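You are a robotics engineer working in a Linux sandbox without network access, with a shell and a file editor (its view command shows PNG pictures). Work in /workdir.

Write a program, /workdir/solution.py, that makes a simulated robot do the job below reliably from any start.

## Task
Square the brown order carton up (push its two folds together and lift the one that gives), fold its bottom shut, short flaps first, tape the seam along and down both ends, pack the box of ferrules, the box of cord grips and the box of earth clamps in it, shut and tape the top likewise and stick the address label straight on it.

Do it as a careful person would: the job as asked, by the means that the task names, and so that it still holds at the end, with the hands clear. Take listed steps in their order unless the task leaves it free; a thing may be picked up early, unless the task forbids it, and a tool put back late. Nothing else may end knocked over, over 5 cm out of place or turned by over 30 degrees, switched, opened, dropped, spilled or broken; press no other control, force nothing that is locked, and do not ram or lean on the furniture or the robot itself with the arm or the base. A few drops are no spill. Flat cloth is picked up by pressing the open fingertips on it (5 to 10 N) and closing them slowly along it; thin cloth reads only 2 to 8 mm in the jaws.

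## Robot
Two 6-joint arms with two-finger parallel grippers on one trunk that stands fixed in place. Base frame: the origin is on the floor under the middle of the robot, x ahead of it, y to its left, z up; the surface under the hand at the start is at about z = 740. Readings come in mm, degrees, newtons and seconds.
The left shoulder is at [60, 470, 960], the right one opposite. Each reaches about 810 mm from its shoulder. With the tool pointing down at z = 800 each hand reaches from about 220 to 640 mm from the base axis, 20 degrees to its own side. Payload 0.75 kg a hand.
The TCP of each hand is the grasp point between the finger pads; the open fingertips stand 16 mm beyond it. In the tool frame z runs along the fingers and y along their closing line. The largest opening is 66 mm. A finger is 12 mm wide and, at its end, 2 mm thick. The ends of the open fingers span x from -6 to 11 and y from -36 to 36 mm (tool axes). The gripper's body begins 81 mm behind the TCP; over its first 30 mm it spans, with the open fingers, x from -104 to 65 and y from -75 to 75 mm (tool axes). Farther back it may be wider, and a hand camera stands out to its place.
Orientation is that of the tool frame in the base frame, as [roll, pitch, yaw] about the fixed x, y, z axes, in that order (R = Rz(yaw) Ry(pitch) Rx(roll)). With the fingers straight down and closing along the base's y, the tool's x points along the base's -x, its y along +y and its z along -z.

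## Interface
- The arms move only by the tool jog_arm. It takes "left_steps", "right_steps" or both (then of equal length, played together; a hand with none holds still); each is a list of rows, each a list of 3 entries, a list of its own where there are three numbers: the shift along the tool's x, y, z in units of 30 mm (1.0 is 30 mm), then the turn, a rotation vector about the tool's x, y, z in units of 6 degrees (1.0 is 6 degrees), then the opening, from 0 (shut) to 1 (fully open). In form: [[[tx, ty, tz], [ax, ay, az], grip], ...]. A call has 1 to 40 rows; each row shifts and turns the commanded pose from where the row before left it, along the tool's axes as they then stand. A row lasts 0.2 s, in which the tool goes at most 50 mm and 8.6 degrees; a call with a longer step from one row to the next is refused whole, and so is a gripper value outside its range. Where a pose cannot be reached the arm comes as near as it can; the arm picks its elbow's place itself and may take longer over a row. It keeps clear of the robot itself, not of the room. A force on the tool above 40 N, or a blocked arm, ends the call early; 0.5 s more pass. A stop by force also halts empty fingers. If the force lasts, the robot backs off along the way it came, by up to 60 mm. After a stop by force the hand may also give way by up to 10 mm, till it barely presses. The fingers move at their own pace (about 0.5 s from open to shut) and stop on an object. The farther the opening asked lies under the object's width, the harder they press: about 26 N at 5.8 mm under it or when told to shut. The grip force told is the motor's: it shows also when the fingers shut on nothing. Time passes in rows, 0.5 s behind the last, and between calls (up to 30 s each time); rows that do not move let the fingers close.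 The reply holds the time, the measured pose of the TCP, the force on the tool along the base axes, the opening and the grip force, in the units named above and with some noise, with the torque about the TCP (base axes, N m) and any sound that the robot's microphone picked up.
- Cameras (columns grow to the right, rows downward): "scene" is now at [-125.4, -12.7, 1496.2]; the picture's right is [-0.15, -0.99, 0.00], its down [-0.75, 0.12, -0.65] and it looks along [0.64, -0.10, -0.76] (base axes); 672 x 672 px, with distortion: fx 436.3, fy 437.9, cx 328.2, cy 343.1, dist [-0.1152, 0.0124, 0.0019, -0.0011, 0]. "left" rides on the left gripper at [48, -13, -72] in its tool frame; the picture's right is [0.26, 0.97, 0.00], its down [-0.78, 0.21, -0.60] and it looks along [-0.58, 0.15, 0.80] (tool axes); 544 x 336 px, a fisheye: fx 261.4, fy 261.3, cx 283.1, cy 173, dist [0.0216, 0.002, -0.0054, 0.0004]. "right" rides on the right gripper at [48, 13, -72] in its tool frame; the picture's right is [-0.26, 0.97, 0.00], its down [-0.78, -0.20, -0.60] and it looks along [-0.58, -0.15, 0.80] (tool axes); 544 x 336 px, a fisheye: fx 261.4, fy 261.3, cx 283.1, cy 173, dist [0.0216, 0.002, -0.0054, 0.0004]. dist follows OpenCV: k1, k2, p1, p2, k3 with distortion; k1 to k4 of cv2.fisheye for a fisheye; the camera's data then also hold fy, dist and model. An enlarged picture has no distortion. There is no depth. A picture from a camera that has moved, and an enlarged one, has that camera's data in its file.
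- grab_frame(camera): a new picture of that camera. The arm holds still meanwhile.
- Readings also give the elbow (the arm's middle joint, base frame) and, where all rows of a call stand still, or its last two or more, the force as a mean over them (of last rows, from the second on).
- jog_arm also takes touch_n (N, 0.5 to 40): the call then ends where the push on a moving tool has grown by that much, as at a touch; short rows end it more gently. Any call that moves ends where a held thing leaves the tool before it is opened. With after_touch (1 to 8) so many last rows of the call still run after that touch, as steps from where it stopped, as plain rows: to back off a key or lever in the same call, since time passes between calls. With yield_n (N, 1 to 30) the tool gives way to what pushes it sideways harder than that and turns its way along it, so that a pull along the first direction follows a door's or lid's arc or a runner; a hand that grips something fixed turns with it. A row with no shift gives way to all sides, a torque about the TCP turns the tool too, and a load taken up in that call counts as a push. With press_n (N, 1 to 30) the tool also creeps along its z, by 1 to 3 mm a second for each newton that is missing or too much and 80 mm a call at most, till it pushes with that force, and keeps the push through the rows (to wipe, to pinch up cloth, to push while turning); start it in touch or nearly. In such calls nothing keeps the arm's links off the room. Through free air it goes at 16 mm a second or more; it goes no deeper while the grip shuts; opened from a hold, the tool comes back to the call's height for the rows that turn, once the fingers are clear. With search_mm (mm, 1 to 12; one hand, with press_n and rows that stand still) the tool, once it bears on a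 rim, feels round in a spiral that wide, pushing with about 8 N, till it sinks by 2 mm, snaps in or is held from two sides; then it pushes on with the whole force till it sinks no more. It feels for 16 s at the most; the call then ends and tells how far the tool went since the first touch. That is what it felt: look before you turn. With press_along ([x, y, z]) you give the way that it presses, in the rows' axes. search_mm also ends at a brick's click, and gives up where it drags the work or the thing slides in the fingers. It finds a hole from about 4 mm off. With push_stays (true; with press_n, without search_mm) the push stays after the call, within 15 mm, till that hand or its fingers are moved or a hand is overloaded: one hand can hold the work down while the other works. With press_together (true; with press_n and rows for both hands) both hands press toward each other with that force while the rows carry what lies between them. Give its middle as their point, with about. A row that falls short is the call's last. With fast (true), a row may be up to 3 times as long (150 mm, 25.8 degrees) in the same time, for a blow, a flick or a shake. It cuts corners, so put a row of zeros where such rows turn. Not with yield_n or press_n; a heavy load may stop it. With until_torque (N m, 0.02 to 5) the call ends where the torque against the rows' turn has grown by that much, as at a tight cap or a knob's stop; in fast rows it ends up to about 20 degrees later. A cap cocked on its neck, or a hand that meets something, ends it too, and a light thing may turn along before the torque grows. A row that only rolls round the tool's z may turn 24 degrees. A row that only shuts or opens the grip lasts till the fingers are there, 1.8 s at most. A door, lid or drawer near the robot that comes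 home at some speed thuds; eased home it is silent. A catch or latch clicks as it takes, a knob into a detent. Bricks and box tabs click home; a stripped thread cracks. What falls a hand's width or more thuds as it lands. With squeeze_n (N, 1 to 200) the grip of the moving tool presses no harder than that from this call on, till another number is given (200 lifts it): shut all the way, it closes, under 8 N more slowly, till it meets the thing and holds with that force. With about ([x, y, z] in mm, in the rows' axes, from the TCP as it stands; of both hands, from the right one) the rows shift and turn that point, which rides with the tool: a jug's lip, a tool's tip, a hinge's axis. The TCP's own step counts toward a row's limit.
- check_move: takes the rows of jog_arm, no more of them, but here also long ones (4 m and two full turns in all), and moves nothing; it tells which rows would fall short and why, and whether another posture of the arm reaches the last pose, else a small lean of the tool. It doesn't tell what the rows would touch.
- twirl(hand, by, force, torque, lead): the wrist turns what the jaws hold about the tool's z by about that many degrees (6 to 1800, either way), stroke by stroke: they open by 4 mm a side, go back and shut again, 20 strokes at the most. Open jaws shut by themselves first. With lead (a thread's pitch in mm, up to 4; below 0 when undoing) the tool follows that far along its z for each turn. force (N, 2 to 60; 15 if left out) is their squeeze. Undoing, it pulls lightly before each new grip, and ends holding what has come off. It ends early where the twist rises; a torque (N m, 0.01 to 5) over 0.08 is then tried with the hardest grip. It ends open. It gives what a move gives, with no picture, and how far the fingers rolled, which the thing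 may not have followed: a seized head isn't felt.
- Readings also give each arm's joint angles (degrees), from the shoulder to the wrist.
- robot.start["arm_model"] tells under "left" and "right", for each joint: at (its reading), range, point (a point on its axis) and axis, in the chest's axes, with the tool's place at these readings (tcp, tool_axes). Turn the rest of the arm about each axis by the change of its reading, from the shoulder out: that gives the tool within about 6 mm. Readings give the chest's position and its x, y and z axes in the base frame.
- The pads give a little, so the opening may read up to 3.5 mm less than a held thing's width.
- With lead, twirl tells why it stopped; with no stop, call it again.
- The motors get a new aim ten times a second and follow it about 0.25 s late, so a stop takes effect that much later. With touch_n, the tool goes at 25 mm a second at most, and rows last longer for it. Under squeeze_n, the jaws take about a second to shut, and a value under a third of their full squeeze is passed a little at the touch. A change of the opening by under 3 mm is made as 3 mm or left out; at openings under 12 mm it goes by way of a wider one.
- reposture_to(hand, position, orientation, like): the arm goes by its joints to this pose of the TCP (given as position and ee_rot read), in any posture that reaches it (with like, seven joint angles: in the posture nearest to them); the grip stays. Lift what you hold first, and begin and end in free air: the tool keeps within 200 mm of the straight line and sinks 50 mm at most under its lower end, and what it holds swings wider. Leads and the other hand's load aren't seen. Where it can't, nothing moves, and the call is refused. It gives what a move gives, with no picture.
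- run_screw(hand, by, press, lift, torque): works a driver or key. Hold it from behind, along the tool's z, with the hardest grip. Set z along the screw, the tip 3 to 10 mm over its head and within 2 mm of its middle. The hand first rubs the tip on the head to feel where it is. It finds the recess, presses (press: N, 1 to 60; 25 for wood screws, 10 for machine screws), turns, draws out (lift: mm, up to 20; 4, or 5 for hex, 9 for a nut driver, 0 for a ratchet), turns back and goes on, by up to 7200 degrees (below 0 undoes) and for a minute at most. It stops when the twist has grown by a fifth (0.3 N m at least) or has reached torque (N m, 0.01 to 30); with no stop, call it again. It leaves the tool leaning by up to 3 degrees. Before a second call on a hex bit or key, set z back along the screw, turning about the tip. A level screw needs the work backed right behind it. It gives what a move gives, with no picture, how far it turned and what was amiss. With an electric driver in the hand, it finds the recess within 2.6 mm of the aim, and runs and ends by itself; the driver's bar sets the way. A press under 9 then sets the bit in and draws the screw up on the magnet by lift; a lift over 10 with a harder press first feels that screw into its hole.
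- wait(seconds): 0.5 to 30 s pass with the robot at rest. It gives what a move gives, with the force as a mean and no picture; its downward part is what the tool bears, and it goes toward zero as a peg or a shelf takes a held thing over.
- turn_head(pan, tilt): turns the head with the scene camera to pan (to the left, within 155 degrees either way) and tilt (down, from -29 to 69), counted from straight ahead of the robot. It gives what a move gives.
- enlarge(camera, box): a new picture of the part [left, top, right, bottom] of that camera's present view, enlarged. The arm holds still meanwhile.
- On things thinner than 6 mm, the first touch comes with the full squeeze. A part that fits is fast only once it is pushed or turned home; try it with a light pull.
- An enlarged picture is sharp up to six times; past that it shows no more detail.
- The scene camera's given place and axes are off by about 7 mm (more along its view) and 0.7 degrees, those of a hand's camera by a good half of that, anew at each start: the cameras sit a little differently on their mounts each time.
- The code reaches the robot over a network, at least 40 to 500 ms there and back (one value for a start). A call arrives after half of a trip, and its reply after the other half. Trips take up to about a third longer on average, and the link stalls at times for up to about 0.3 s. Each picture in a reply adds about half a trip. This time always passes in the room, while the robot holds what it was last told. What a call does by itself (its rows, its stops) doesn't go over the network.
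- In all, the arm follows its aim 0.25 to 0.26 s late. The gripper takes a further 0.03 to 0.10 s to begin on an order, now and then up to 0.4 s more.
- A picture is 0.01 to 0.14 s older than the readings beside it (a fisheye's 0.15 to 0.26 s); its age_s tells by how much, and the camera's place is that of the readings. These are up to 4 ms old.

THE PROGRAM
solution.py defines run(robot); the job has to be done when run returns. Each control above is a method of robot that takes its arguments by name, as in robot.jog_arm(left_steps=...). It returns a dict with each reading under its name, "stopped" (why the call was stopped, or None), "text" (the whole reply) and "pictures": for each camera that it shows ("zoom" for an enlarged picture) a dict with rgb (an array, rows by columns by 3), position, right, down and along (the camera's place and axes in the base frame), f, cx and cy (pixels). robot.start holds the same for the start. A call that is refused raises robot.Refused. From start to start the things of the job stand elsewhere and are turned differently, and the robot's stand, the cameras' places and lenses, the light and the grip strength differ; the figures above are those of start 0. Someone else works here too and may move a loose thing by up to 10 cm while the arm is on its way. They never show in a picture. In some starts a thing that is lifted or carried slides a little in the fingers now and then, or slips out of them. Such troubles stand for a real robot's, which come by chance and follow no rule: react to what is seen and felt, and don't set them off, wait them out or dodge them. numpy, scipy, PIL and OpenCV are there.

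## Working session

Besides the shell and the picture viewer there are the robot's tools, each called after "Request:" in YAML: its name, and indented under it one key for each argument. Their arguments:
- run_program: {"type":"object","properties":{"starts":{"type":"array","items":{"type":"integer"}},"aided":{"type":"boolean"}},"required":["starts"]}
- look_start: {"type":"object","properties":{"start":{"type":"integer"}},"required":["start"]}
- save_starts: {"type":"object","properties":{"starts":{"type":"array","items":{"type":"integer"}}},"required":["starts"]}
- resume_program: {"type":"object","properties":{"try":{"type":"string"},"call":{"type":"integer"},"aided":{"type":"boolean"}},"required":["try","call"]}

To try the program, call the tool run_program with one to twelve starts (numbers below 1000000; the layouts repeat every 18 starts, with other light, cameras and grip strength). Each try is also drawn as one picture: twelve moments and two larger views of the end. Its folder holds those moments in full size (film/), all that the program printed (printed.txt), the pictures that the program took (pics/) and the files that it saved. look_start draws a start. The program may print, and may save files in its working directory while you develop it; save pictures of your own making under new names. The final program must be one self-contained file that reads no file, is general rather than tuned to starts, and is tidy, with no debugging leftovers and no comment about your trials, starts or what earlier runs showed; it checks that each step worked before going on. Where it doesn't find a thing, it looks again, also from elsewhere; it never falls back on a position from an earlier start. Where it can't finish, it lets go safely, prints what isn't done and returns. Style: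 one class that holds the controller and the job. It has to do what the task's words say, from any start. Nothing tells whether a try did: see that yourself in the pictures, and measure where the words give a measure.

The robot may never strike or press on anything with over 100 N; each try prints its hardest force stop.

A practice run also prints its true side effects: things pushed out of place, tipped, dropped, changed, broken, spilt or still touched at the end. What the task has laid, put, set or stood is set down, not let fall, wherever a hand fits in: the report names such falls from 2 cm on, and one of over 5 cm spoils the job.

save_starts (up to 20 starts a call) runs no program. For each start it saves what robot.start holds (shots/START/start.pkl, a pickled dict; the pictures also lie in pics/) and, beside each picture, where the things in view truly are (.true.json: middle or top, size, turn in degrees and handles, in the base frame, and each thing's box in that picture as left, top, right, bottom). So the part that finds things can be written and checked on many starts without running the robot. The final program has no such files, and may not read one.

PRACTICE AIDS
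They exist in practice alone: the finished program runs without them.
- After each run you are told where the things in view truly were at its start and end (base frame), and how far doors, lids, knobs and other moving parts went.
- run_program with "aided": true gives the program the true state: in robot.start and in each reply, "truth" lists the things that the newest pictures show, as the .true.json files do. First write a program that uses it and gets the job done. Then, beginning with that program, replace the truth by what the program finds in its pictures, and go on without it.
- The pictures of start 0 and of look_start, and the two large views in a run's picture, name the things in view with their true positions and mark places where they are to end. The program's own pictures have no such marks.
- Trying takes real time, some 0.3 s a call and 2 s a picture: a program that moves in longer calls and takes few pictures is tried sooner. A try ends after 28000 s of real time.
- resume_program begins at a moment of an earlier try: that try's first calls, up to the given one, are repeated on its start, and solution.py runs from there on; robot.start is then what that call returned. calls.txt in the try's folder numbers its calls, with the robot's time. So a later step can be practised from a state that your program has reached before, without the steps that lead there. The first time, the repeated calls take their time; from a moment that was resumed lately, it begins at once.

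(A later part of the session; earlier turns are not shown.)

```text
truly, at the start (base frame, mm): box of ferrules middle [364.0, 34.0, 765.0], turned 1.0 degrees; brown order carton inside top [473.0, -144.0, 813.0], turned -102.0 degrees; box of cord grips middle [367.0, 126.0, 766.0], turned -6.0 degrees; box of earth clamps middle [371.0, 218.0, 764.0], turned 0.0 degrees; address label middle [555.0, 249.0, 815.0], turned -101.0 degrees; order tray middle [367.0, 126.0, 745.0], turned -2.0 degrees; brown order carton front bottom flap middle [433.0, -135.0, 742.0], turned to 0.0 degrees (shut 90.0, open 0.0); brown order carton left bottom flap middle [443.0, -106.0, 748.0], turned to 0.0 degrees (shut 90.0, open 0.0); brown order carton back bottom flap middle [403.0, -272.0, 751.0], turned to 0.0 degrees (shut 90.0, open 0.0); label feeder middle [587.0, 243.0, 777.0], turned -101.0 degrees; brown order carton left wall middle [528.0, -125.0, 748.0], turned to 2.0 degrees (shut 90.0, open 0.0); brown order carton back wall middle [492.0, -291.0, 751.0], turned to 178.0 degrees (shut 90.0, open 0.0); brown order carton left top flap middle [614.0, -144.0, 748.0], turned to 0.0 degrees (shut 90.0, open 0.0); brown order carton front top flap middle [611.0, -174.0, 742.0], turned to 0.0 degrees (shut 90.0, open 0.0); brown order carton back top flap middle [582.0, -311.0, 751.0], turned to 0.0 degrees (shut 90.0, open 0.0)
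truly, at the end (base frame, mm): brown order carton middle [355.0, -96.0, 797.0], turned -6.0 degrees; box of ferrules middle [422.0, -187.0, 768.0], turned -95.0 degrees; brown order carton inside top [347.0, -168.0, 748.0], turned -6.0 degrees; box of cord grips middle [363.0, -190.0, 768.0], turned -94.0 degrees; box of earth clamps middle [300.0, -174.0, 767.0], turned -96.0 degrees; address label middle [356.0, -137.0, 855.0], turned -97.0 degrees; green tape gun middle [444.0, -510.0, 769.0], turned 7.0 degrees; brown order carton back top flap middle [350.0, -204.0, 853.0], turned to 89.4 degrees (shut 90.0, open 0.0); brown order carton back wall middle [346.0, -240.0, 797.0], turned to 92.7 degrees (shut 90.0, open 0.0); brown order carton right top flap middle [416.0, -177.0, 849.0], turned to 90.0 degrees (shut 90.0, open 0.0); brown order carton left top flap middle [285.0, -159.0, 849.0], turned to 90.0 degrees (shut 90.0, open 0.0); brown order carton front top flap middle [351.0, -132.0, 853.0], turned to 90.3 degrees (shut 90.0, open 0.0); brown order carton left wall middle [249.0, -157.0, 797.0], turned to 87.3 degrees (shut 90.0, open 0.0); brown order carton right wall middle [452.0, -179.0, 797.0], turned to 87.3 degrees (shut 90.0, open 0.0); brown order carton back bottom flap middle [350.0, -204.0, 742.0], turned to 90.0 degrees (shut 90.0, open 0.0); orange work t-shirt middle [623.0, 469.0, 780.0], its own corners (two of the hem, then the upper outer ends) [[501.0, 472.0, 742.0], [632.0, 481.0, 742.0], [525.0, 356.0, 749.0], [538.0, 533.0, 741.0]], the middle of its top edge [738.0, 443.0, 745.0], 14% lying open
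truly, parts that move: brown order carton front bottom flap turns from 90 (shut) to 0 (open) degrees: 0 at the start, 0 to 90.3 on the way, 90 at the end; brown order carton left bottom flap turns from 90 (shut) to 0 (open) degrees: 0 at the start, 0 to 155.7 on the way, 89.7 at the end; brown order carton back bottom flap turns from 90 (shut) to 0 (open) degrees: 0 at the start, -9.3 to 90.4 on the way, 90 at the end; brown order carton left wall turns from 90 (shut) to 0 (open) degrees: 2 at the start, 2 to 135.1 on the way, 87.3 at the end; brown order carton back wall turns from 90 (shut) to 0 (open) degrees: 178 at the start, 45 to 178 on the way, 92.7 at the end; brown order carton left top flap turns from 90 (shut) to 0 (open) degrees: 0 at the start, -1.6 to 150.1 on the way, 90 at the end; brown order carton front top flap turns from 90 (shut) to 0 (open) degrees: 0 at the start, -7.1 to 90.5 on the way, 90.3 at the end; brown order carton back top flap turns from 90 (shut) to 0 (open) degrees: 0 at the start, -0.2 to 90.4 on the way, 89.4 at the end
The carton is packed, taped and labelled.

start 158: the program ran to its end; ended at 1437 s after 664 calls; force stops 0; side effects: none; picture: runs/111_start158/film.png
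truly, at the start (base frame, mm): brown order carton middle [411.0, -51.0, 742.0], turned -80.0 degrees; box of ferrules middle [302.0, 181.0, 765.0], turned -90.0 degrees; brown order carton inside top [362.0, -60.0, 813.0], turned -80.0 degrees; box of cord grips middle [394.0, 177.0, 766.0], turned -97.0 degrees; box of earth clamps middle [486.0, 172.0, 764.0], turned -91.0 degrees; address label middle [466.0, 345.0, 815.0], turned -100.0 degrees; label feeder middle [499.0, 339.0, 777.0], turned -100.0 degrees; order tray middle [394.0, 177.0, 745.0], turned -93.0 degrees; brown order carton left bottom flap middle [319.0, -37.0, 748.0], turned to 0.0 degrees (shut 90.0, open 0.0); brown order carton front bottom flap middle [321.0, -67.0, 742.0], turned to 0.0 degrees (shut 90.0, open 0.0); brown order carton back bottom flap middle [346.0, -205.0, 751.0], turned to 0.0 degrees (shut 90.0, open 0.0); brown order carton left wall middle [405.0, -21.0, 748.0], turned to 2.0 degrees (shut 90.0, open 0.0); brown order carton back wall middle [436.0, -188.0, 751.0], turned to 178.0 degrees (shut 90.0, open 0.0); brown order carton left top flap middle [491.0, -5.0, 748.0], turned to 0.0 degrees (shut 90.0, open 0.0); brown order carton front top flap middle [500.0, -34.0, 742.0], turned to 0.0 degrees (shut 90.0, open 0.0); brown order carton back top flap middle [526.0, -172.0, 751.0], turned to 0.0 degrees (shut 90.0, open 0.0)
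truly, at the end (base frame, mm): brown order carton middle [354.0, -78.0, 797.0], turned -7.0 degrees; box of ferrules middle [421.0, -152.0, 768.0], turned 85.0 degrees; brown order carton inside top [345.0, -149.0, 748.0], turned -7.0 degrees; box of cord grips middle [364.0, -137.0, 768.0], turned 85.0 degrees; box of earth clamps middle [300.0, -142.0, 767.0], turned 82.0 degrees; address label middle [351.0, -118.0, 855.0], turned -98.0 degrees; green tape gun middle [455.0, -408.0, 769.0], turned 1.0 degrees; brown order carton back top flap middle [347.0, -186.0, 853.0], turned to 89.5 degrees (shut 90.0, open 0.0); brown order carton back wall middle [342.0, -221.0, 797.0], turned to 92.7 degrees (shut 90.0, open 0.0); label feeder middle [499.0, 339.0, 777.0], turned -100.0 degrees; brown order carton right top flap middle [414.0, -160.0, 849.0], turned to 90.0 degrees (shut 90.0, open 0.0); brown order carton left top flap middle [283.0, -140.0, 849.0], turned to 90.1 degrees (shut 90.0, open 0.0); orange work t-shirt middle [573.0, 569.0, 780.0], its own corners (two of the hem, then the upper outer ends) [[451.0, 572.0, 742.0], [582.0, 581.0, 742.0], [475.0, 456.0, 749.0], [488.0, 633.0, 741.0]], the middle of its top edge [688.0, 543.0, 745.0], 14% lying open; brown order carton front top flap middle [350.0, -114.0, 853.0], turned to 90.3 degrees (shut 90.0, open 0.0); brown order carton left wall middle [247.0, -137.0, 797.0], turned to 87.3 degrees (shut 90.0, open 0.0); brown order carton back bottom flap middle [347.0, -186.0, 742.0], turned to 90.0 degrees (shut 90.0, open 0.0)
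truly, parts that move: brown order carton left bottom flap turns from 90 (shut) to 0 (open) degrees: 0 at the start, 0 to 163.6 on the way, 89.7 at the end; brown order carton front bottom flap turns from 90 (shut) to 0 (open) degrees: 0 at the start, 0 to 90.5 on the way, 90 at the end; brown order carton back bottom flap turns from 90 (shut) to 0 (open) degrees: 0 at the start, -11 to 91 on the way, 90 at the end; brown order carton left wall turns from 90 (shut) to 0 (open) degrees: 2 at the start, 2 to 135 on the way, 87.3 at the end; brown order carton back wall turns from 90 (shut) to 0 (open) degrees: 178 at the start, 45 to 178 on the way, 92.7 at the end; brown order carton left top flap turns from 90 (shut) to 0 (open) degrees: 0 at the start, -3.3 to 150.4 on the way, 90.1 at the end; brown order carton front top flap turns from 90 (shut) to 0 (open) degrees: 0 at the start, 0 to 90.5 on the way, 90.3 at the end; brown order carton back top flap turns from 90 (shut) to 0 (open) degrees: 0 at the start, -2.3 to 90.4 on the way, 89.5 at the end
The carton is packed, taped and labelled.

start 164: the program ran to its end; ended at 1676 s after 675 calls; force stops 0; side effects: none; picture: runs/111_start164/film.png
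truly, at the start (base frame, mm): brown order carton middle [461.0, -91.0, 742.0], turned -91.0 degrees; box of ferrules middle [350.0, 125.0, 765.0], turned -87.0 degrees; brown order carton inside top [411.0, -90.0, 813.0], turned -91.0 degrees; box of cord grips middle [442.0, 125.0, 766.0], turned -94.0 degrees; box of earth clamps middle [534.0, 126.0, 764.0], turned -88.0 degrees; address label middle [511.0, 276.0, 815.0], turned -90.0 degrees; label feeder middle [544.0, 277.0, 777.0], turned -90.0 degrees; order tray middle [442.0, 125.0, 745.0], turned -90.0 degrees; brown order carton front bottom flap middle [370.0, -89.0, 742.0], turned to 0.0 degrees (shut 90.0, open 0.0); brown order carton left bottom flap middle [374.0, -59.0, 748.0], turned to 0.0 degrees (shut 90.0, open 0.0); brown order carton back bottom flap middle [366.0, -229.0, 751.0], turned to 0.0 degrees (shut 90.0, open 0.0); brown order carton left wall middle [462.0, -61.0, 748.0], turned to 2.0 degrees (shut 90.0, open 0.0); brown order carton back wall middle [458.0, -231.0, 751.0], turned to 178.0 degrees (shut 90.0, open 0.0); brown order carton left top flap middle [549.0, -63.0, 748.0], turned to 0.0 degrees (shut 90.0, open 0.0); brown order carton front top flap middle [552.0, -93.0, 742.0], turned to 0.0 degrees (shut 90.0, open 0.0); brown order carton back top flap middle [549.0, -233.0, 751.0], turned to 0.0 degrees (shut 90.0, open 0.0)
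truly, at the end (base frame, mm): brown order carton middle [357.0, -71.0, 797.0], turned -6.0 degrees; box of ferrules middle [425.0, -143.0, 768.0], turned 86.0 degrees; brown order carton inside top [349.0, -142.0, 748.0], turned -6.0 degrees; box of cord grips middle [369.0, -127.0, 768.0], turned 86.0 degrees; box of earth clamps middle [306.0, -133.0, 767.0], turned 85.0 degrees; address label middle [358.0, -109.0, 855.0], turned -97.0 degrees; green tape gun middle [468.0, -473.0, 769.0], turned 15.0 degrees; brown order carton back top flap middle [349.0, -179.0, 853.0], turned to 89.6 degrees (shut 90.0, open 0.0); brown order carton back wall middle [346.0, -214.0, 797.0], turned to 91.8 degrees (shut 90.0, open 0.0); brown order carton left top flap middle [285.0, -135.0, 848.0], turned to 91.2 degrees (shut 90.0, open 0.0); brown order carton right top flap middle [417.0, -151.0, 849.0], turned to 90.5 degrees (shut 90.0, open 0.0); brown order carton front top flap middle [353.0, -107.0, 853.0], turned to 90.4 degrees (shut 90.0, open 0.0); label feeder middle [544.0, 277.0, 777.0], turned -90.0 degrees; brown order carton left wall middle [250.0, -132.0, 797.0], turned to 88.2 degrees (shut 90.0, open 0.0); brown order carton back bottom flap middle [349.0, -179.0, 742.0], turned to 90.0 degrees (shut 90.0, open 0.0); orange work t-shirt middle [623.0, 519.0, 780.0], its own corners (two of the hem, then the upper outer ends) [[501.0, 522.0, 742.0], [632.0, 531.0, 742.0], [525.0, 406.0, 749.0], [538.0, 583.0, 741.0]], the middle of its top edge [738.0, 493.0, 745.0], 14% lying open
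truly, parts that move: brown order carton front bottom flap turns from 90 (shut) to 0 (open) degrees: 0 at the start, 0 to 90.6 on the way, 90 at the end; brown order carton left bottom flap turns from 90 (shut) to 0 (open) degrees: 0 at the start, 0 to 162.7 on the way, 89.7 at the end; brown order carton back bottom flap turns from 90 (shut) to 0 (open) degrees: 0 at the start, -10.9 to 91.1 on the way, 90 at the end; brown order carton left wall turns from 90 (shut) to 0 (open) degrees: 2 at the start, 2 to 135 on the way, 88.2 at the end; brown order carton back wall turns from 90 (shut) to 0 (open) degrees: 178 at the start, 45 to 178 on the way, 91.8 at the end; brown order carton left top flap turns from 90 (shut) to 0 (open) degrees: 0 at the start, -3.2 to 150.4 on the way, 91.2 at the end; brown order carton front top flap turns from 90 (shut) to 0 (open) degrees: 0 at the start, 0 to 90.8 on the way, 90.4 at the end; brown order carton back top flap turns from 90 (shut) to 0 (open) degrees: 0 at the start, -1.2 to 90.5 on the way, 89.6 at the end
the tape gun is not in the hand as it should be
the tape gun is not in the hand as it should be
The carton is packed, taped and labelled.

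start 178: the program ran to its end; ended at 1535 s after 733 calls; force stops 0; side effects: none; picture: runs/111_start178/film.png
truly, at the start (base frame, mm): brown order carton middle [394.0, -192.0, 742.0], turned -98.0 degrees; box of ferrules middle [299.0, 15.0, 765.0], turned -87.0 degrees; brown order carton inside top [345.0, -185.0, 813.0], turned -98.0 degrees; box of cord grips middle [391.0, 15.0, 766.0], turned -94.0 degrees; box of earth clamps middle [483.0, 15.0, 764.0], turned -88.0 degrees; address label middle [464.0, 169.0, 815.0], turned -75.0 degrees; order tray middle [391.0, 15.0, 745.0], turned -90.0 degrees; label feeder middle [496.0, 178.0, 777.0], turned -75.0 degrees; brown order carton left wall middle [399.0, -162.0, 748.0], turned to 2.0 degrees (shut 90.0, open 0.0); brown order carton left bottom flap middle [312.0, -150.0, 748.0], turned to 0.0 degrees (shut 90.0, open 0.0); brown order carton front bottom flap middle [304.0, -179.0, 742.0], turned to 0.0 degrees (shut 90.0, open 0.0); brown order carton back wall middle [375.0, -330.0, 751.0], turned to 178.0 degrees (shut 90.0, open 0.0); brown order carton back bottom flap middle [285.0, -318.0, 751.0], turned to 0.0 degrees (shut 90.0, open 0.0); brown order carton left top flap middle [485.0, -174.0, 748.0], turned to 0.0 degrees (shut 90.0, open 0.0); brown order carton front top flap middle [485.0, -204.0, 742.0], turned to 0.0 degrees (shut 90.0, open 0.0); brown order carton back top flap middle [466.0, -343.0, 751.0], turned to 0.0 degrees (shut 90.0, open 0.0)
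truly, at the end (base frame, mm): brown order carton middle [375.0, -95.0, 797.0], turned -10.0 degrees; box of ferrules middle [438.0, -193.0, 768.0], turned 83.0 degrees; brown order carton inside top [363.0, -165.0, 748.0], turned -10.0 degrees; box of cord grips middle [379.0, -188.0, 768.0], turned 83.0 degrees; box of earth clamps middle [317.0, -170.0, 767.0], turned 81.0 degrees; address label middle [374.0, -134.0, 855.0], turned -101.0 degrees; green tape gun middle [416.0, -507.0, 769.0], turned 13.0 degrees; brown order carton back top flap middle [364.0, -202.0, 853.0], turned to 89.5 degrees (shut 90.0, open 0.0); brown order carton back wall middle [358.0, -237.0, 797.0], turned to 92.8 degrees (shut 90.0, open 0.0); brown order carton right top flap middle [431.0, -178.0, 849.0], turned to 90.0 degrees (shut 90.0, open 0.0); brown order carton left top flap middle [301.0, -154.0, 849.0], turned to 90.0 degrees (shut 90.0, open 0.0); orange work t-shirt middle [573.0, 419.0, 780.0], its own corners (two of the hem, then the upper outer ends) [[451.0, 422.0, 742.0], [582.0, 431.0, 742.0], [475.0, 306.0, 749.0], [488.0, 483.0, 741.0]], the middle of its top edge [688.0, 393.0, 745.0], 14% lying open; brown order carton front top flap middle [369.0, -130.0, 853.0], turned to 90.3 degrees (shut 90.0, open 0.0); brown order carton left wall middle [266.0, -149.0, 797.0], turned to 87.2 degrees (shut 90.0, open 0.0); brown order carton right wall middle [467.0, -183.0, 797.0], turned to 87.2 degrees (shut 90.0, open 0.0); brown order carton back bottom flap middle [364.0, -202.0, 742.0], turned to 90.0 degrees (shut 90.0, open 0.0)
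truly, parts that move: brown order carton left wall turns from 90 (shut) to 0 (open) degrees: 2 at the start, 2 to 135.1 on the way, 87.2 at the end; brown order carton left bottom flap turns from 90 (shut) to 0 (open) degrees: 0 at the start, 0 to 159.5 on the way, 89.7 at the end; brown order carton front bottom flap turns from 90 (shut) to 0 (open) degrees: 0 at the start, 0 to 90.4 on the way, 90 at the end; brown order carton back wall turns from 90 (shut) to 0 (open) degrees: 178 at the start, 45 to 178 on the way, 92.8 at the end; brown order carton back bottom flap turns from 90 (shut) to 0 (open) degrees: 0 at the start, -9.3 to 90.8 on the way, 90 at the end; brown order carton left top flap turns from 90 (shut) to 0 (open) degrees: 0 at the start, 0 to 150.3 on the way, 90 at the end; brown order carton front top flap turns from 90 (shut) to 0 (open) degrees: 0 at the start, -10 to 90.4 on the way, 90.3 at the end; brown order carton back top flap turns from 90 (shut) to 0 (open) degrees: 0 at the start, -1 to 90.4 on the way, 89.5 at the end
the box of cord grips has slipped out
the tape gun is not in the hand as it should be
The carton is packed, taped and labelled.
```

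```bash
cd /workdir && python3 v/ver.py 250 111_start159 111_start163 111_start165 111_start167 111_start151 111_start153 && cp v/m.png v/m1.png && python3 v/ver.py 250 111_start155 111_start156 111_start177 111_start158 111_start164 111_start178; for s in 167 164 178; do echo == $s; cat runs/111_start$s/printed.txt; done; ls runs/111_start178 runs/111_start178/film
```

```text
111_start159 [259, 358, 634, 728, 781]
111_start163 [253, 333, 586, 664, 715]
111_start165 [257, 355, 603, 767]
111_start167 [252, 333, 595, 674, 724]
111_start151 [251, 339, 592, 667, 713]
111_start153 [282, 376, 641, 723, 772]
111_start155 [265, 347, 588, 661, 709]
111_start156 [256, 354, 411, 655, 748, 794]
111_start177 [259, 357, 636, 732, 780]
111_start158 [280, 361, 600, 673, 723]
111_start164 [259, 334, 570, 738]
111_start178 [248, 361, 633, 745, 793]
== 167
a hand was stopped
The carton is packed, taped and labelled.
== 164
the tape gun is not in the hand as it should be
the tape gun is not in the hand as it should be
The carton is packed, taped and labelled.
== 178
the box of cord grips has slipped out
the tape gun is not in the hand as it should be
The carton is packed, taped and labelled.
runs/111_start178:
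calls.txt
film
film.png
pics
printed.txt
solution.py

runs/111_start178/film:
00_0s.png
01_50s.png
02_94s.png
03_157s.png
04_224s.png
05_355s.png
06_498s.png
07_745s.png
08_876s.png
09_1083s.png
10_1271s.png
11_1535s.png
```

View /workdir/v/m1.png

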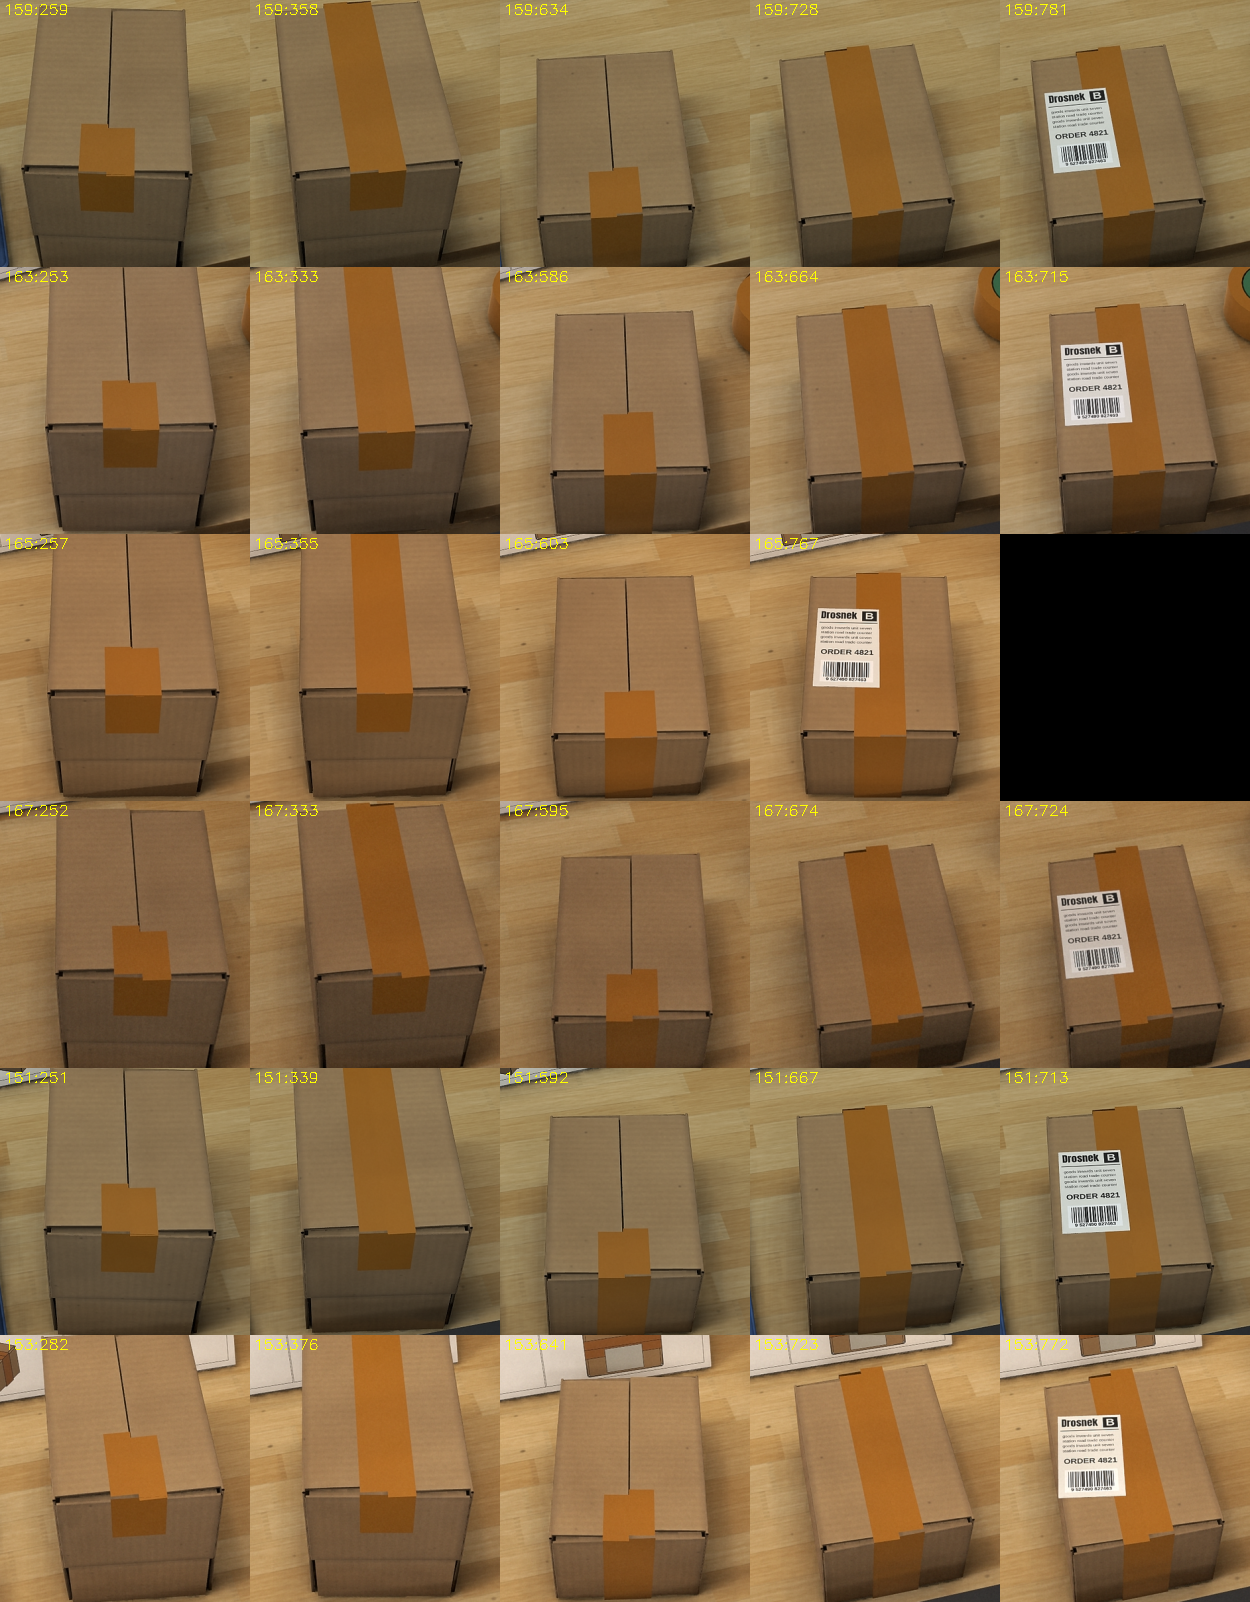

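View /workdir/v/m.png

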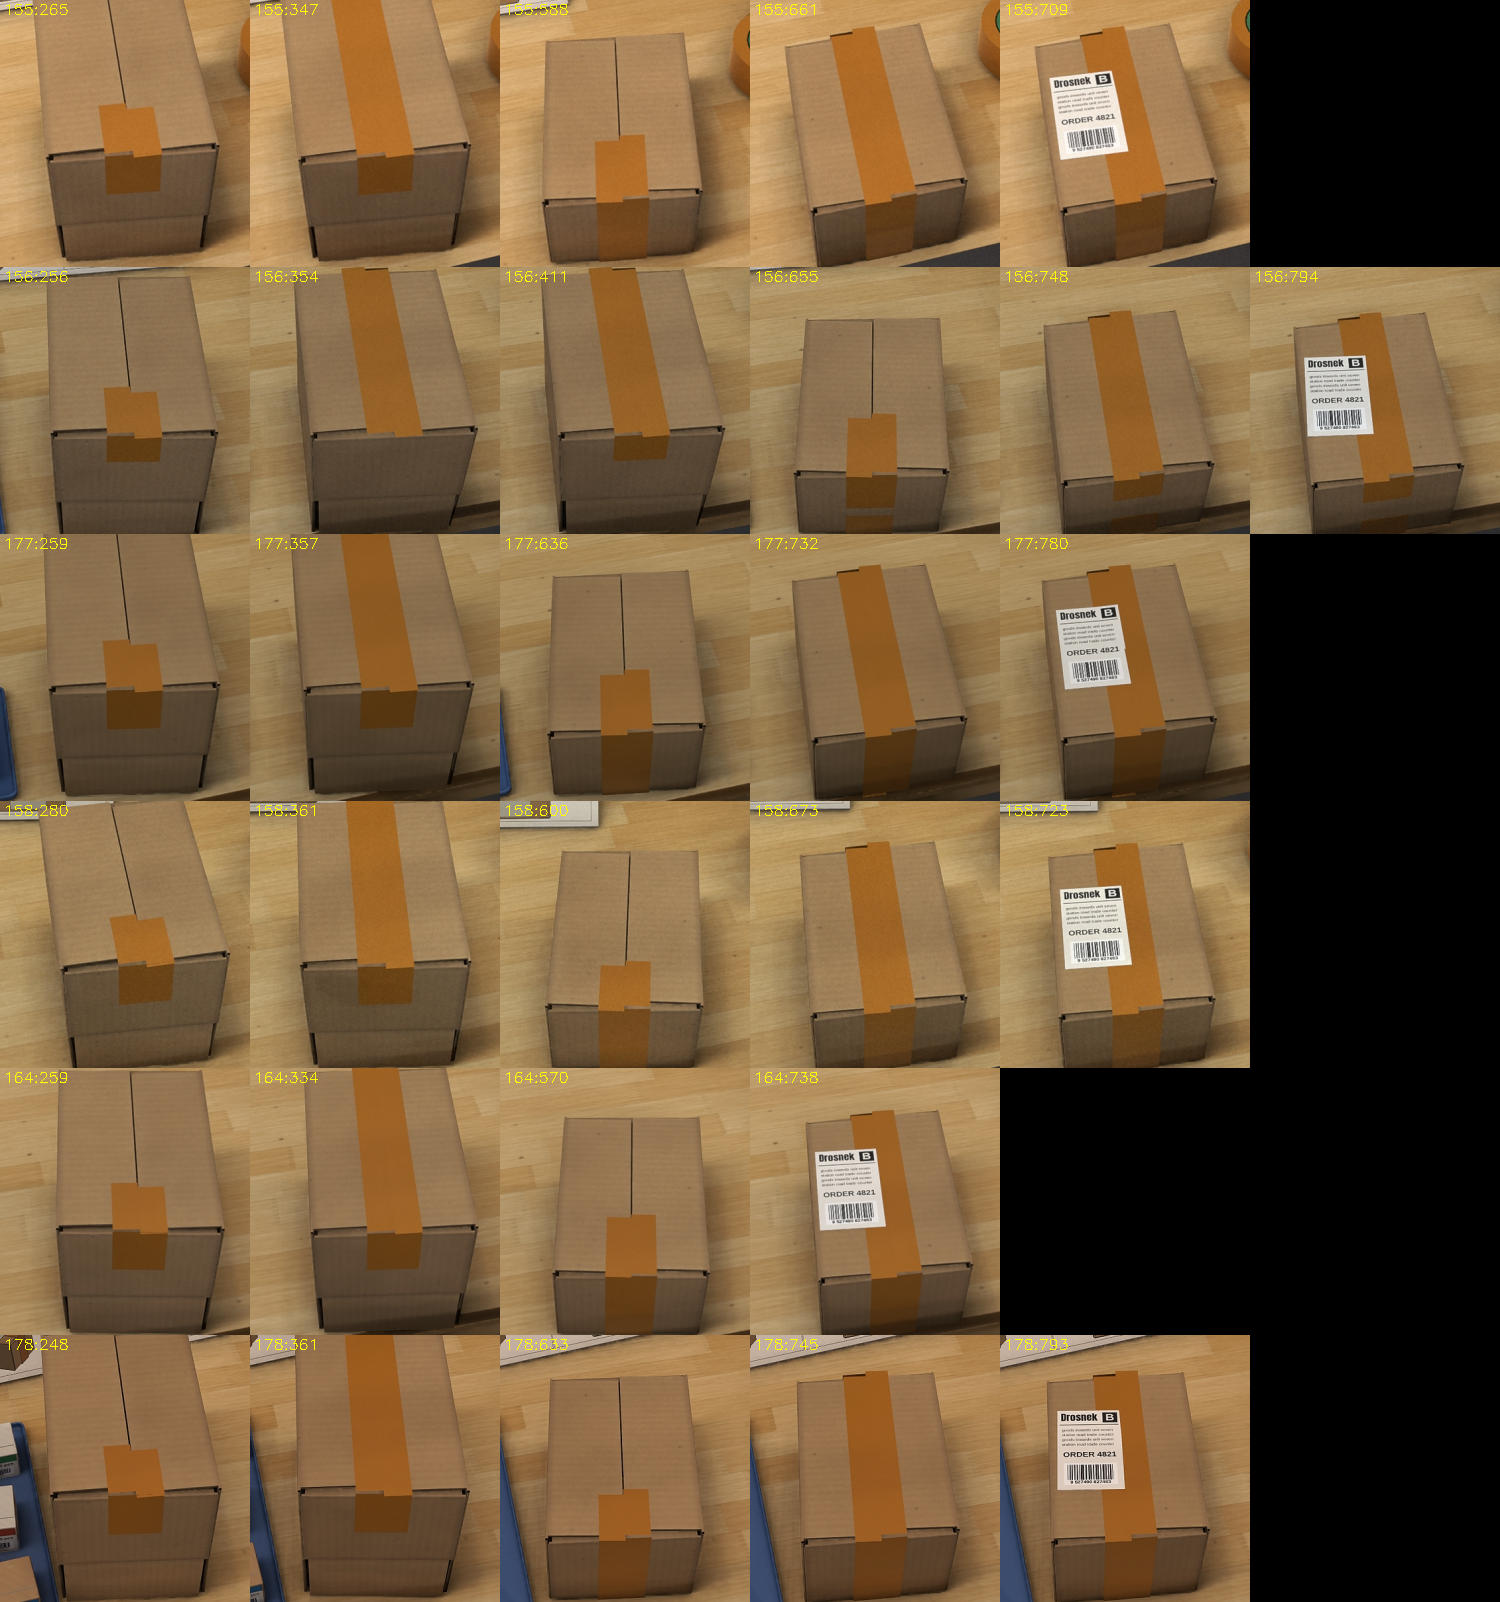

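```bash
cd /workdir && sed -n 1743,1901p solution.py
```

```text
    # ------------------------------------------------------------------ the label

    def see_label(self):
        for views in self.looks(self.label['centre'], 150, 280):
            label = self.find_label(views)
            if label:
                self.label = label
                self.mark_obstacles()
                return label
        raise RuntimeError('the label is not to be seen')

    def see_over_lid(self, up):
        """The label where it is on the lid or at a height above it, or None."""
        top, _, _ = self.lid()
        grid = top + up * Z + lattice(np.arange(-110, 110), np.arange(-90, 110), (0,)).reshape(220, 200, 3)
        white = self.colours(self.plan_view([self.look(top, 170)], grid))['white']
        for patch in self.blobs(white, grid, 2500, bridge=7, thin=7):
            middle, yaw, length, width = self.rectangle(patch)
            if 70 < length < 115 and 50 < width < 80:
                return {'centre': middle, 'yaw': yaw}
        return None

    def label_grasp(self, label, turn, tilt, back=0, up=0):
        """The left fingertips on the near left corner of a label, one above it and one below."""
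        along = heading(label['yaw'] + turn)
        tip = label['centre'] - 36 * heading(label['yaw']) + 16 * heading(label['yaw'] + 90) - back * along + up * Z
        return tip, frame(cosd(tilt) * along - sind(tilt) * Z, np.cross(Z, along))

    def take_label(self, spot):
        """Peels the label off its feeder, and returns how the hand is turned against it."""
        def clear(label, turn, tilt, ways, ignore):
            return self.best_posture('left', [(turn, [(*self.label_grasp(label, turn, tilt, *way), 24) for way in ways])], ignore)

        def plan(label):
            grasp[:] = next(((turn, tilt) for tilt in (25, 32) for turn in (-35, -45, -30, -25, -55, -15, -65, -5)
                             if clear(label, turn, tilt, ((0, 0), (50, 10)), ('feeder',))
                             and clear(spot, turn, 14, ((0, 7), (0, 80), (20 - turn / 3.5, 10)), ('carton',))), ())
            if not grasp:
                raise RuntimeError('the label is out of reach')
            return {'left': (*self.label_grasp(label, *grasp, 50, 10), 24)}

        grasp = []
        label = self.approach(self.see_label, plan)
        tip, axes = self.label_grasp(label, *grasp)
        self.move(8, left=(tip, axes))
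        self.grip('left', 0, 4)
        self.holding['left'] = ('label', tip, axes)
        self.move(10, left=[(tip + up * Z - back * heading(label['yaw']), axes) for back, up in ((10, 15), (60, 60), (70, 130))])
        self.carried['left'] = (lattice((-14, 86), (-48, 16), (0, -45)) @ spin(label['yaw'] * Z).T) @ axes
        return grasp[0]

    def dab_pose(self, spot, along, across, up):
        """The right hand's open fingertips over a label, 56 apart along it."""
        left = heading(spot['yaw'] + 90)
        return (spot['centre'] + along * heading(spot['yaw']) + across * left + up * Z,
                frame(-cosd(15) * Z + sind(15) * left, -left), 54)

    def lay_label(self, spot):
        """Lays the label down with the left hand, and pins it with the right one while the left lets go."""
        turn = self.take_label(spot)
        self.travel(left=(*self.label_grasp(spot, turn, 14, up=80), 0))
        self.move(6, rest=2, left=self.label_grasp(spot, turn, 14, up=55))
        self.settle('left')
        if not self.see_over_lid(48):
            self.empty('left')
            raise RuntimeError('the label was missed')
        self.move(5, rest=2, left=self.label_grasp(spot, turn, 14, up=7))
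        self.travel(right=(*self.dab_pose(spot, 26, -6, 50)[:2], 30))
        self.settle('right')
        self.move(8, right=self.dab_pose(spot, 26, -6, 9)[:2])
        self.move(3, rest=2, right=(*self.dab_pose(spot, 26, -6, 1)[:2], 30, -4 * Z))
        self.grip('left', 12)
        self.empty('left')
        self.move(6, left=[self.label_grasp(spot, turn, 14, back - turn / 3.5, up) for back, up in ((20, 10), (26, 65))])
        self.move(8, right=self.dab_pose(spot, 26, -6, 50)[:2])
        self.park()

    def stick_label(self):
        self.locate()
        top, _, left = self.lid()
        label = self.see_over_lid(0)
        if not label:
            self.lay_label({'centre': top + 33 * left, 'yaw': self.carton['yaw'] + LABEL_SKEW})
            label = self.see_over_lid(0)
        if not label:
            raise RuntimeError('the label is not on the carton')
        self.travel(right=self.dab_pose(label, 13, 0, 45))
        self.settle('right')
        for along, across in itertools.product((13, -13), (0, -21, 21)):
            over = self.dab_pose(label, along, across, 12)
            self.move(8, right=over)
            self.move(4, rest=2, right=(*self.dab_pose(label, along, across, 1), -4.5 * Z))
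            self.move(6, rest=0, right=over)
        self.move(12, right=self.dab_pose(label, -13, 21, 60))
        self.park()
        self.locate()
        label = self.see_over_lid(0)
        if not label or abs(wrap(label['yaw'] - self.carton['yaw'], 180)) > 8:
            raise RuntimeError('the label is not straight on the carton')

    # ------------------------------------------------------------------ the job

    def empty(self, hand):
        self.holding[hand] = None
        self.carried[hand], self.lever[hand], self.load[hand] = np.zeros((0, 3)), np.zeros(3), (np.zeros(3), 0)

    def let_go(self):
        """Backs both hands off, puts down what they hold and parks them."""
        for hand in SIDE:
            tip, axes = self.pose(hand)
            opening = 0 if self.holding[hand] else min(66, self.width(hand) + 12)
            ways = [(tip + back * axes[:, 2] + up * Z, axes, opening) for back, up in ((-40, 70), (-50, 20), (0, 50))]
            for attempt in [functools.partial(self.move, **{hand: way}) for way in ways if tip[2] < 1000]:
                if self.attempt(attempt):
                    break
        for hand, held in self.holding.items():
            if held:
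                self.attempt(self.put_gun_back if held == 'gun' else functools.partial(self.set_box_down, hand, *held[1:]))
        for hand in SIDE:
            self.attempt(functools.partial(self.park, hand))

    def attempt(self, action):
        try:
            action()
        except (RuntimeError, self.robot.Refused) as trouble:
            print(trouble)
            return False
        return True

    def close_top(self):
        self.shift(self.taping_site(), TAPING_YAW, 24)
        self.fold_flaps()

    def steps(self):
        def taping(face):
            return [(f'taping one end of its {face}', functools.partial(self.tape, True)), ('turning it round', self.turn_round),
                    (f'taping the other end of its {face}', functools.partial(self.tape, False))]

        return [('finding the things', self.survey), ('squaring the carton up', self.square),
                ('standing it bottom up', self.stand), ('folding its bottom', self.fold_flaps), *taping('bottom'),
                ('turning it over', self.turn_over),
                *[(f'packing the {name}', functools.partial(self.pack, name)) for name in BOXES],
                ('folding its top', self.close_top), *taping('top'), ('sticking the label on', self.stick_label)]

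    def work(self):
        steps = self.steps()
        for done, (_, step) in enumerate(steps):
            for _ in range(3):
                if not any(self.holding.values()) and self.attempt(step):
                    break
                self.let_go()
            else:
                print('Not done: ' + ', '.join(name for name, _ in steps[done:]))
                return
        print('The carton is packed, taped and labelled.')


def run(robot):
    Packer(robot).work()
```

```bash
cd /workdir && tail -50 runs/111_start153/calls.txt | cut -c1-220; ls runs/111_start153/pics | grep png | sort -n | tail -22; echo; grep -n -i "left\b.*hand\|thud\|slip\|leaves\|left the" runs/111_start178/calls.txt | cut -c1-200 | head
```

```text
662 1477.8 s enlarge
663 1478.6 s enlarge
664 1479.4 s enlarge
665 1479.7 s enlarge
666 1480.9 s reposture_to
667 1486.8 s jog_arm
668 1487.0 s enlarge
669 1489.5 s jog_arm
670 1491.2 s jog_arm
671 1495.5 s jog_arm
672 1500.4 s jog_arm
673 1502.5 s jog_arm
674 1503.5 s jog_arm
675 1504.6 s jog_arm
676 1504.8 s enlarge
677 1507.9 s jog_arm
678 1512.7 s jog_arm
679 1513.8 s jog_arm
680 1515.8 s jog_arm
681 1517.5 s jog_arm
682 1519.0 s jog_arm
683 1523.0 s jog_arm
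684 1525.3 s jog_arm
685 1526.2 s reposture_to
686 1535.2 s jog_arm
687 1535.3 s enlarge
688 1538.5 s jog_arm
689 1539.6 s jog_arm
690 1541.5 s jog_arm
691 1543.2 s jog_arm
692 1544.2 s jog_arm
693 1545.7 s jog_arm
694 1547.4 s jog_arm
695 1548.5 s jog_arm
696 1550.5 s jog_arm
697 1552.2 s jog_arm
698 1553.3 s jog_arm
699 1555.2 s jog_arm
700 1556.8 s jog_arm
701 1557.9 s jog_arm
702 1559.4 s jog_arm
703 1561.0 s jog_arm
704 1562.1 s jog_arm
705 1564.2 s jog_arm
706 1565.9 s jog_arm
707 1567.0 s jog_arm
708 1568.6 s jog_arm
709 1571.9 s jog_arm
710 1572.2 s enlarge
711 1572.9 s enlarge
642_zoom.png
645_zoom.png
654_zoom.png
657_zoom.png
663_zoom.png
664_zoom.png
665_zoom.png
666_zoom.png
668_zoom.png
678_zoom.png
679_zoom.png
684_zoom.png
722_zoom.png
723_zoom.png
724_zoom.png
725_zoom.png
726_zoom.png
729_zoom.png
737_zoom.png
748_zoom.png
772_zoom.png
773_zoom.png
```

```bash
cd /workdir && python3 - <<'E'
import cv2,numpy as np
ims=[cv2.resize(cv2.imread(f'runs/111_start153/pics/{n}_zoom.png'),(480,480),interpolation=cv2.INTER_AREA) for n in (725,726,729,737,748,773)]
cv2.imwrite('v/m.png',np.vstack([np.hstack(ims[:3]),np.hstack(ims[3:])]))
E
grep -n "LABEL_SKEW" solution.py; grep -n "def find_label" -A32 solution.py; grep -n "def approach" -A32 solution.py; grep -n "def settle" -A45 solution.py; ls; cat build.sh
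```

```text
20:LABEL_SKEW = 2
1825:            self.lay_label({'centre': top + 33 * left, 'yaw': self.carton['yaw'] + LABEL_SKEW})
883:    def find_label(self, views):
884-        """The middle of the label on its feeder and the heading from its free end into the feeder."""
885-        grid = self.table_grid(815)
886-        masks = self.colours(self.plan_view(views, grid))
887-        for patch in self.blobs(masks['white'], grid, 3000, bridge=7, thin=7):
888-            middle, yaw, length, width = self.rectangle(patch)
889-            if abs(length - 100) < 12 and abs(width - 64) < 10:
890-                beside = middle + lattice((-15, 10, 35), (-43, 43), (0,)) @ spin(Z * yaw).T
891-                if self.colours(self.plan_view(views, beside[None]))['dark'].mean() > 0.5:
892-                    return {'centre': middle, 'yaw': yaw}
893-        return None
894-
895-    def find_surroundings(self, views):
896-        """The table's near edge, and the leaflet and the cloth as obstacles."""
897-        grid = self.table_grid(step=2)
898-        masks = self.colours(self.plan_view(views, grid))
899-        lane = (grid[0, :, 1] > self.gun['centre'][1] + 100) & (grid[0, :, 1] < self.tray['centre'][1] - 100)
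900-        self.near = grid[np.argmax(np.convolve(masks['wood'][:, lane].mean(1) > 0.8, np.ones(8), 'valid') == 8), 0, 0]
901-        for patch in self.blobs(masks['white'] * (grid[..., 0] > 480), grid, 1500)[:1]:
902-            ends = [patch[np.argmin(patch @ vec(1, side * 0.7, 0))] for side in (1, -1)]
903-            if norm(ends[1] - ends[0]) > 250:
904-                yaw = bearing(ends[1] - ends[0]) - 90
905-                for back in (0, 30, 60, 90):
906-                    top = level((ends[0] + ends[1]) / 2 + (back + 60) * heading(yaw), 800 + 2.3 * back)
907-                    self.obstacles[f'leaflet {back}'] = (top, yaw, 60, 212)
908-        for patch in self.blobs(masks['orange'] * (grid[..., 1] > self.tray['centre'][1]), grid, 1000)[:1]:
909-            self.obstacles['rim of the cloth'] = (level(patch.min(0) + (130, 120, 0), 800), 0, 142, 128)
910-            self.obstacles['heap of the cloth'] = (level(patch.min(0) + (150, 148, 0), 832), 0, 122, 100)
911-
912-    def white_balance(self, views):
913-        """The gains that give the bare table its usual colour."""
914-        image = self.plan_view(views, self.table_grid(step=4))
915-        wood = image[self.woody(image)]
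517:    def approach(self, find, plan, seen=None):
518-        """Takes hands to the poses planned for a thing, and anew if it has been moved meanwhile.
519-
520-        Hands that hide the thing make way for a clear look.
521-        """
522-        thing = seen or find()
523-        for _ in range(3):
524-            ends, before, hidden = plan(thing), thing, False
525-            self.travel(**ends)
526-            try:
527-                thing = find()
528-            except RuntimeError:
529-                self.park(*ends)
530-                thing, hidden = find(), True
531-            if norm(thing['centre'] - before['centre']) < 10 and abs(wrap(thing['yaw'] - before['yaw'], 180)) < 7:
532-                if hidden:
533-                    self.travel(**ends)
534-                self.settle(*ends)
535-                return thing
536-        raise RuntimeError('a thing does not stay where it is seen')
537-
538-    def abroad(self, *hands):
539-        return [hand for hand in hands or SIDE if norm(self.goal[hand][0] - PARK) > 1]
540-
541-    def park(self, *hands):
542-        if self.abroad(*hands):
543-            self.travel(**{hand: (PARK, 0 if self.holding[hand] else 66) for hand in self.abroad(*hands)})
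544-
545-    def best_posture(self, hand, choices, ignore=()):
546-        """The first choice whose poses (fingertips, axes, opening) are all in reach and clear, else the clearest."""
547-        best = None
548-        for choice, poses in choices:
549-            joints = [inverse(hand, *pose[:2]) for pose in poses]
427:    def settle(self, *hands, within=1.8):
428-        """Makes up for what is left of sag and friction, with the hands in free air."""
429-        for _ in range(3):
430-            off = [hand for hand in hands if norm(self.pose(hand)[0] - self.target(hand)[0]) > within]
431-            if not off:
432-                break
433-            for hand in off:
434-                error = self.goal[hand][0] - self.joints(hand)
435-                self.trim[hand] += 0.8 * error
436-                self.slack[hand] = np.where(abs(error) > 0.12, np.sign(error), self.slack[hand])
437-            self.play({hand: [self.goal[hand]] * 2 for hand in off})
438-
439-    def anchor(self, hand):
440-        """Gives the arm an absolute command, so that later rows start from a known one."""
441-        read = self.joints(hand) - self.offset[hand]
442-        tip, axes = forward(hand, read)
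443-        try:
444-            self.now = self.robot.reposture_to(
445-                hand=hand, position=(tip - axes @ TIP).tolist(), like=np.insert(read, 2, 0).tolist(),
446-                orientation=Rotation.from_matrix(axes).as_euler('xyz', degrees=True).tolist())
447-        except self.robot.Refused:
448-            return
449-        self.aim[hand] = read
450-        self.adrift.discard(hand)
451-
452-    # ------------------------------------------------------------------ free ways
453-
454-    def body(self, hand, q, opening):
455-        """Points on a hand, its load and the underside of its forearm."""
456-        tip, axes, joints, _ = arm_chain(hand, q)
457-        points = np.vstack([hand_hull(hand, round(opening)), self.carried[hand]]) @ axes.T + tip
458-        return np.vstack([points, np.linspace(joints[2], joints[3], 6) - 35 * Z])
459-
460-    def gap(self, points, ignore=()):
461-        """The least distance of some points from the things."""
462-        least = np.inf
463-        for name, (top, yaw, half_length, half_width) in self.obstacles.items():
464-            if name not in ignore:
465-                local = (points - top) @ spin(Z * yaw)
466-                gaps = np.c_[abs(local[:, :2]) - (half_length, half_width), local[:, 2]]
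467-                least = min(least, (np.linalg.norm(np.maximum(gaps, 0), axis=1) + np.minimum(gaps.max(1), 0)).min())
468-        return least
469-
470-    def clearance(self, hand, q, opening, ignore=()):
471-        """The least distance of an arm from the table, the things and the other arm."""
472-        points = self.body(hand, q, opening)
__pycache__
build.sh
ck
dev.py
dev_solution.py
harness.py
job.py
lg
mont.py
peek_solution.py
pics
runs
shots
solution.py
src
src_bak097
src_bak104
src_bak106
src_bak107
src_bak110
start0
states
t1.py
tapelib.py
v
#!/bin/sh
cd /workdir; cat src/[a-z]_*.py > job.py
```

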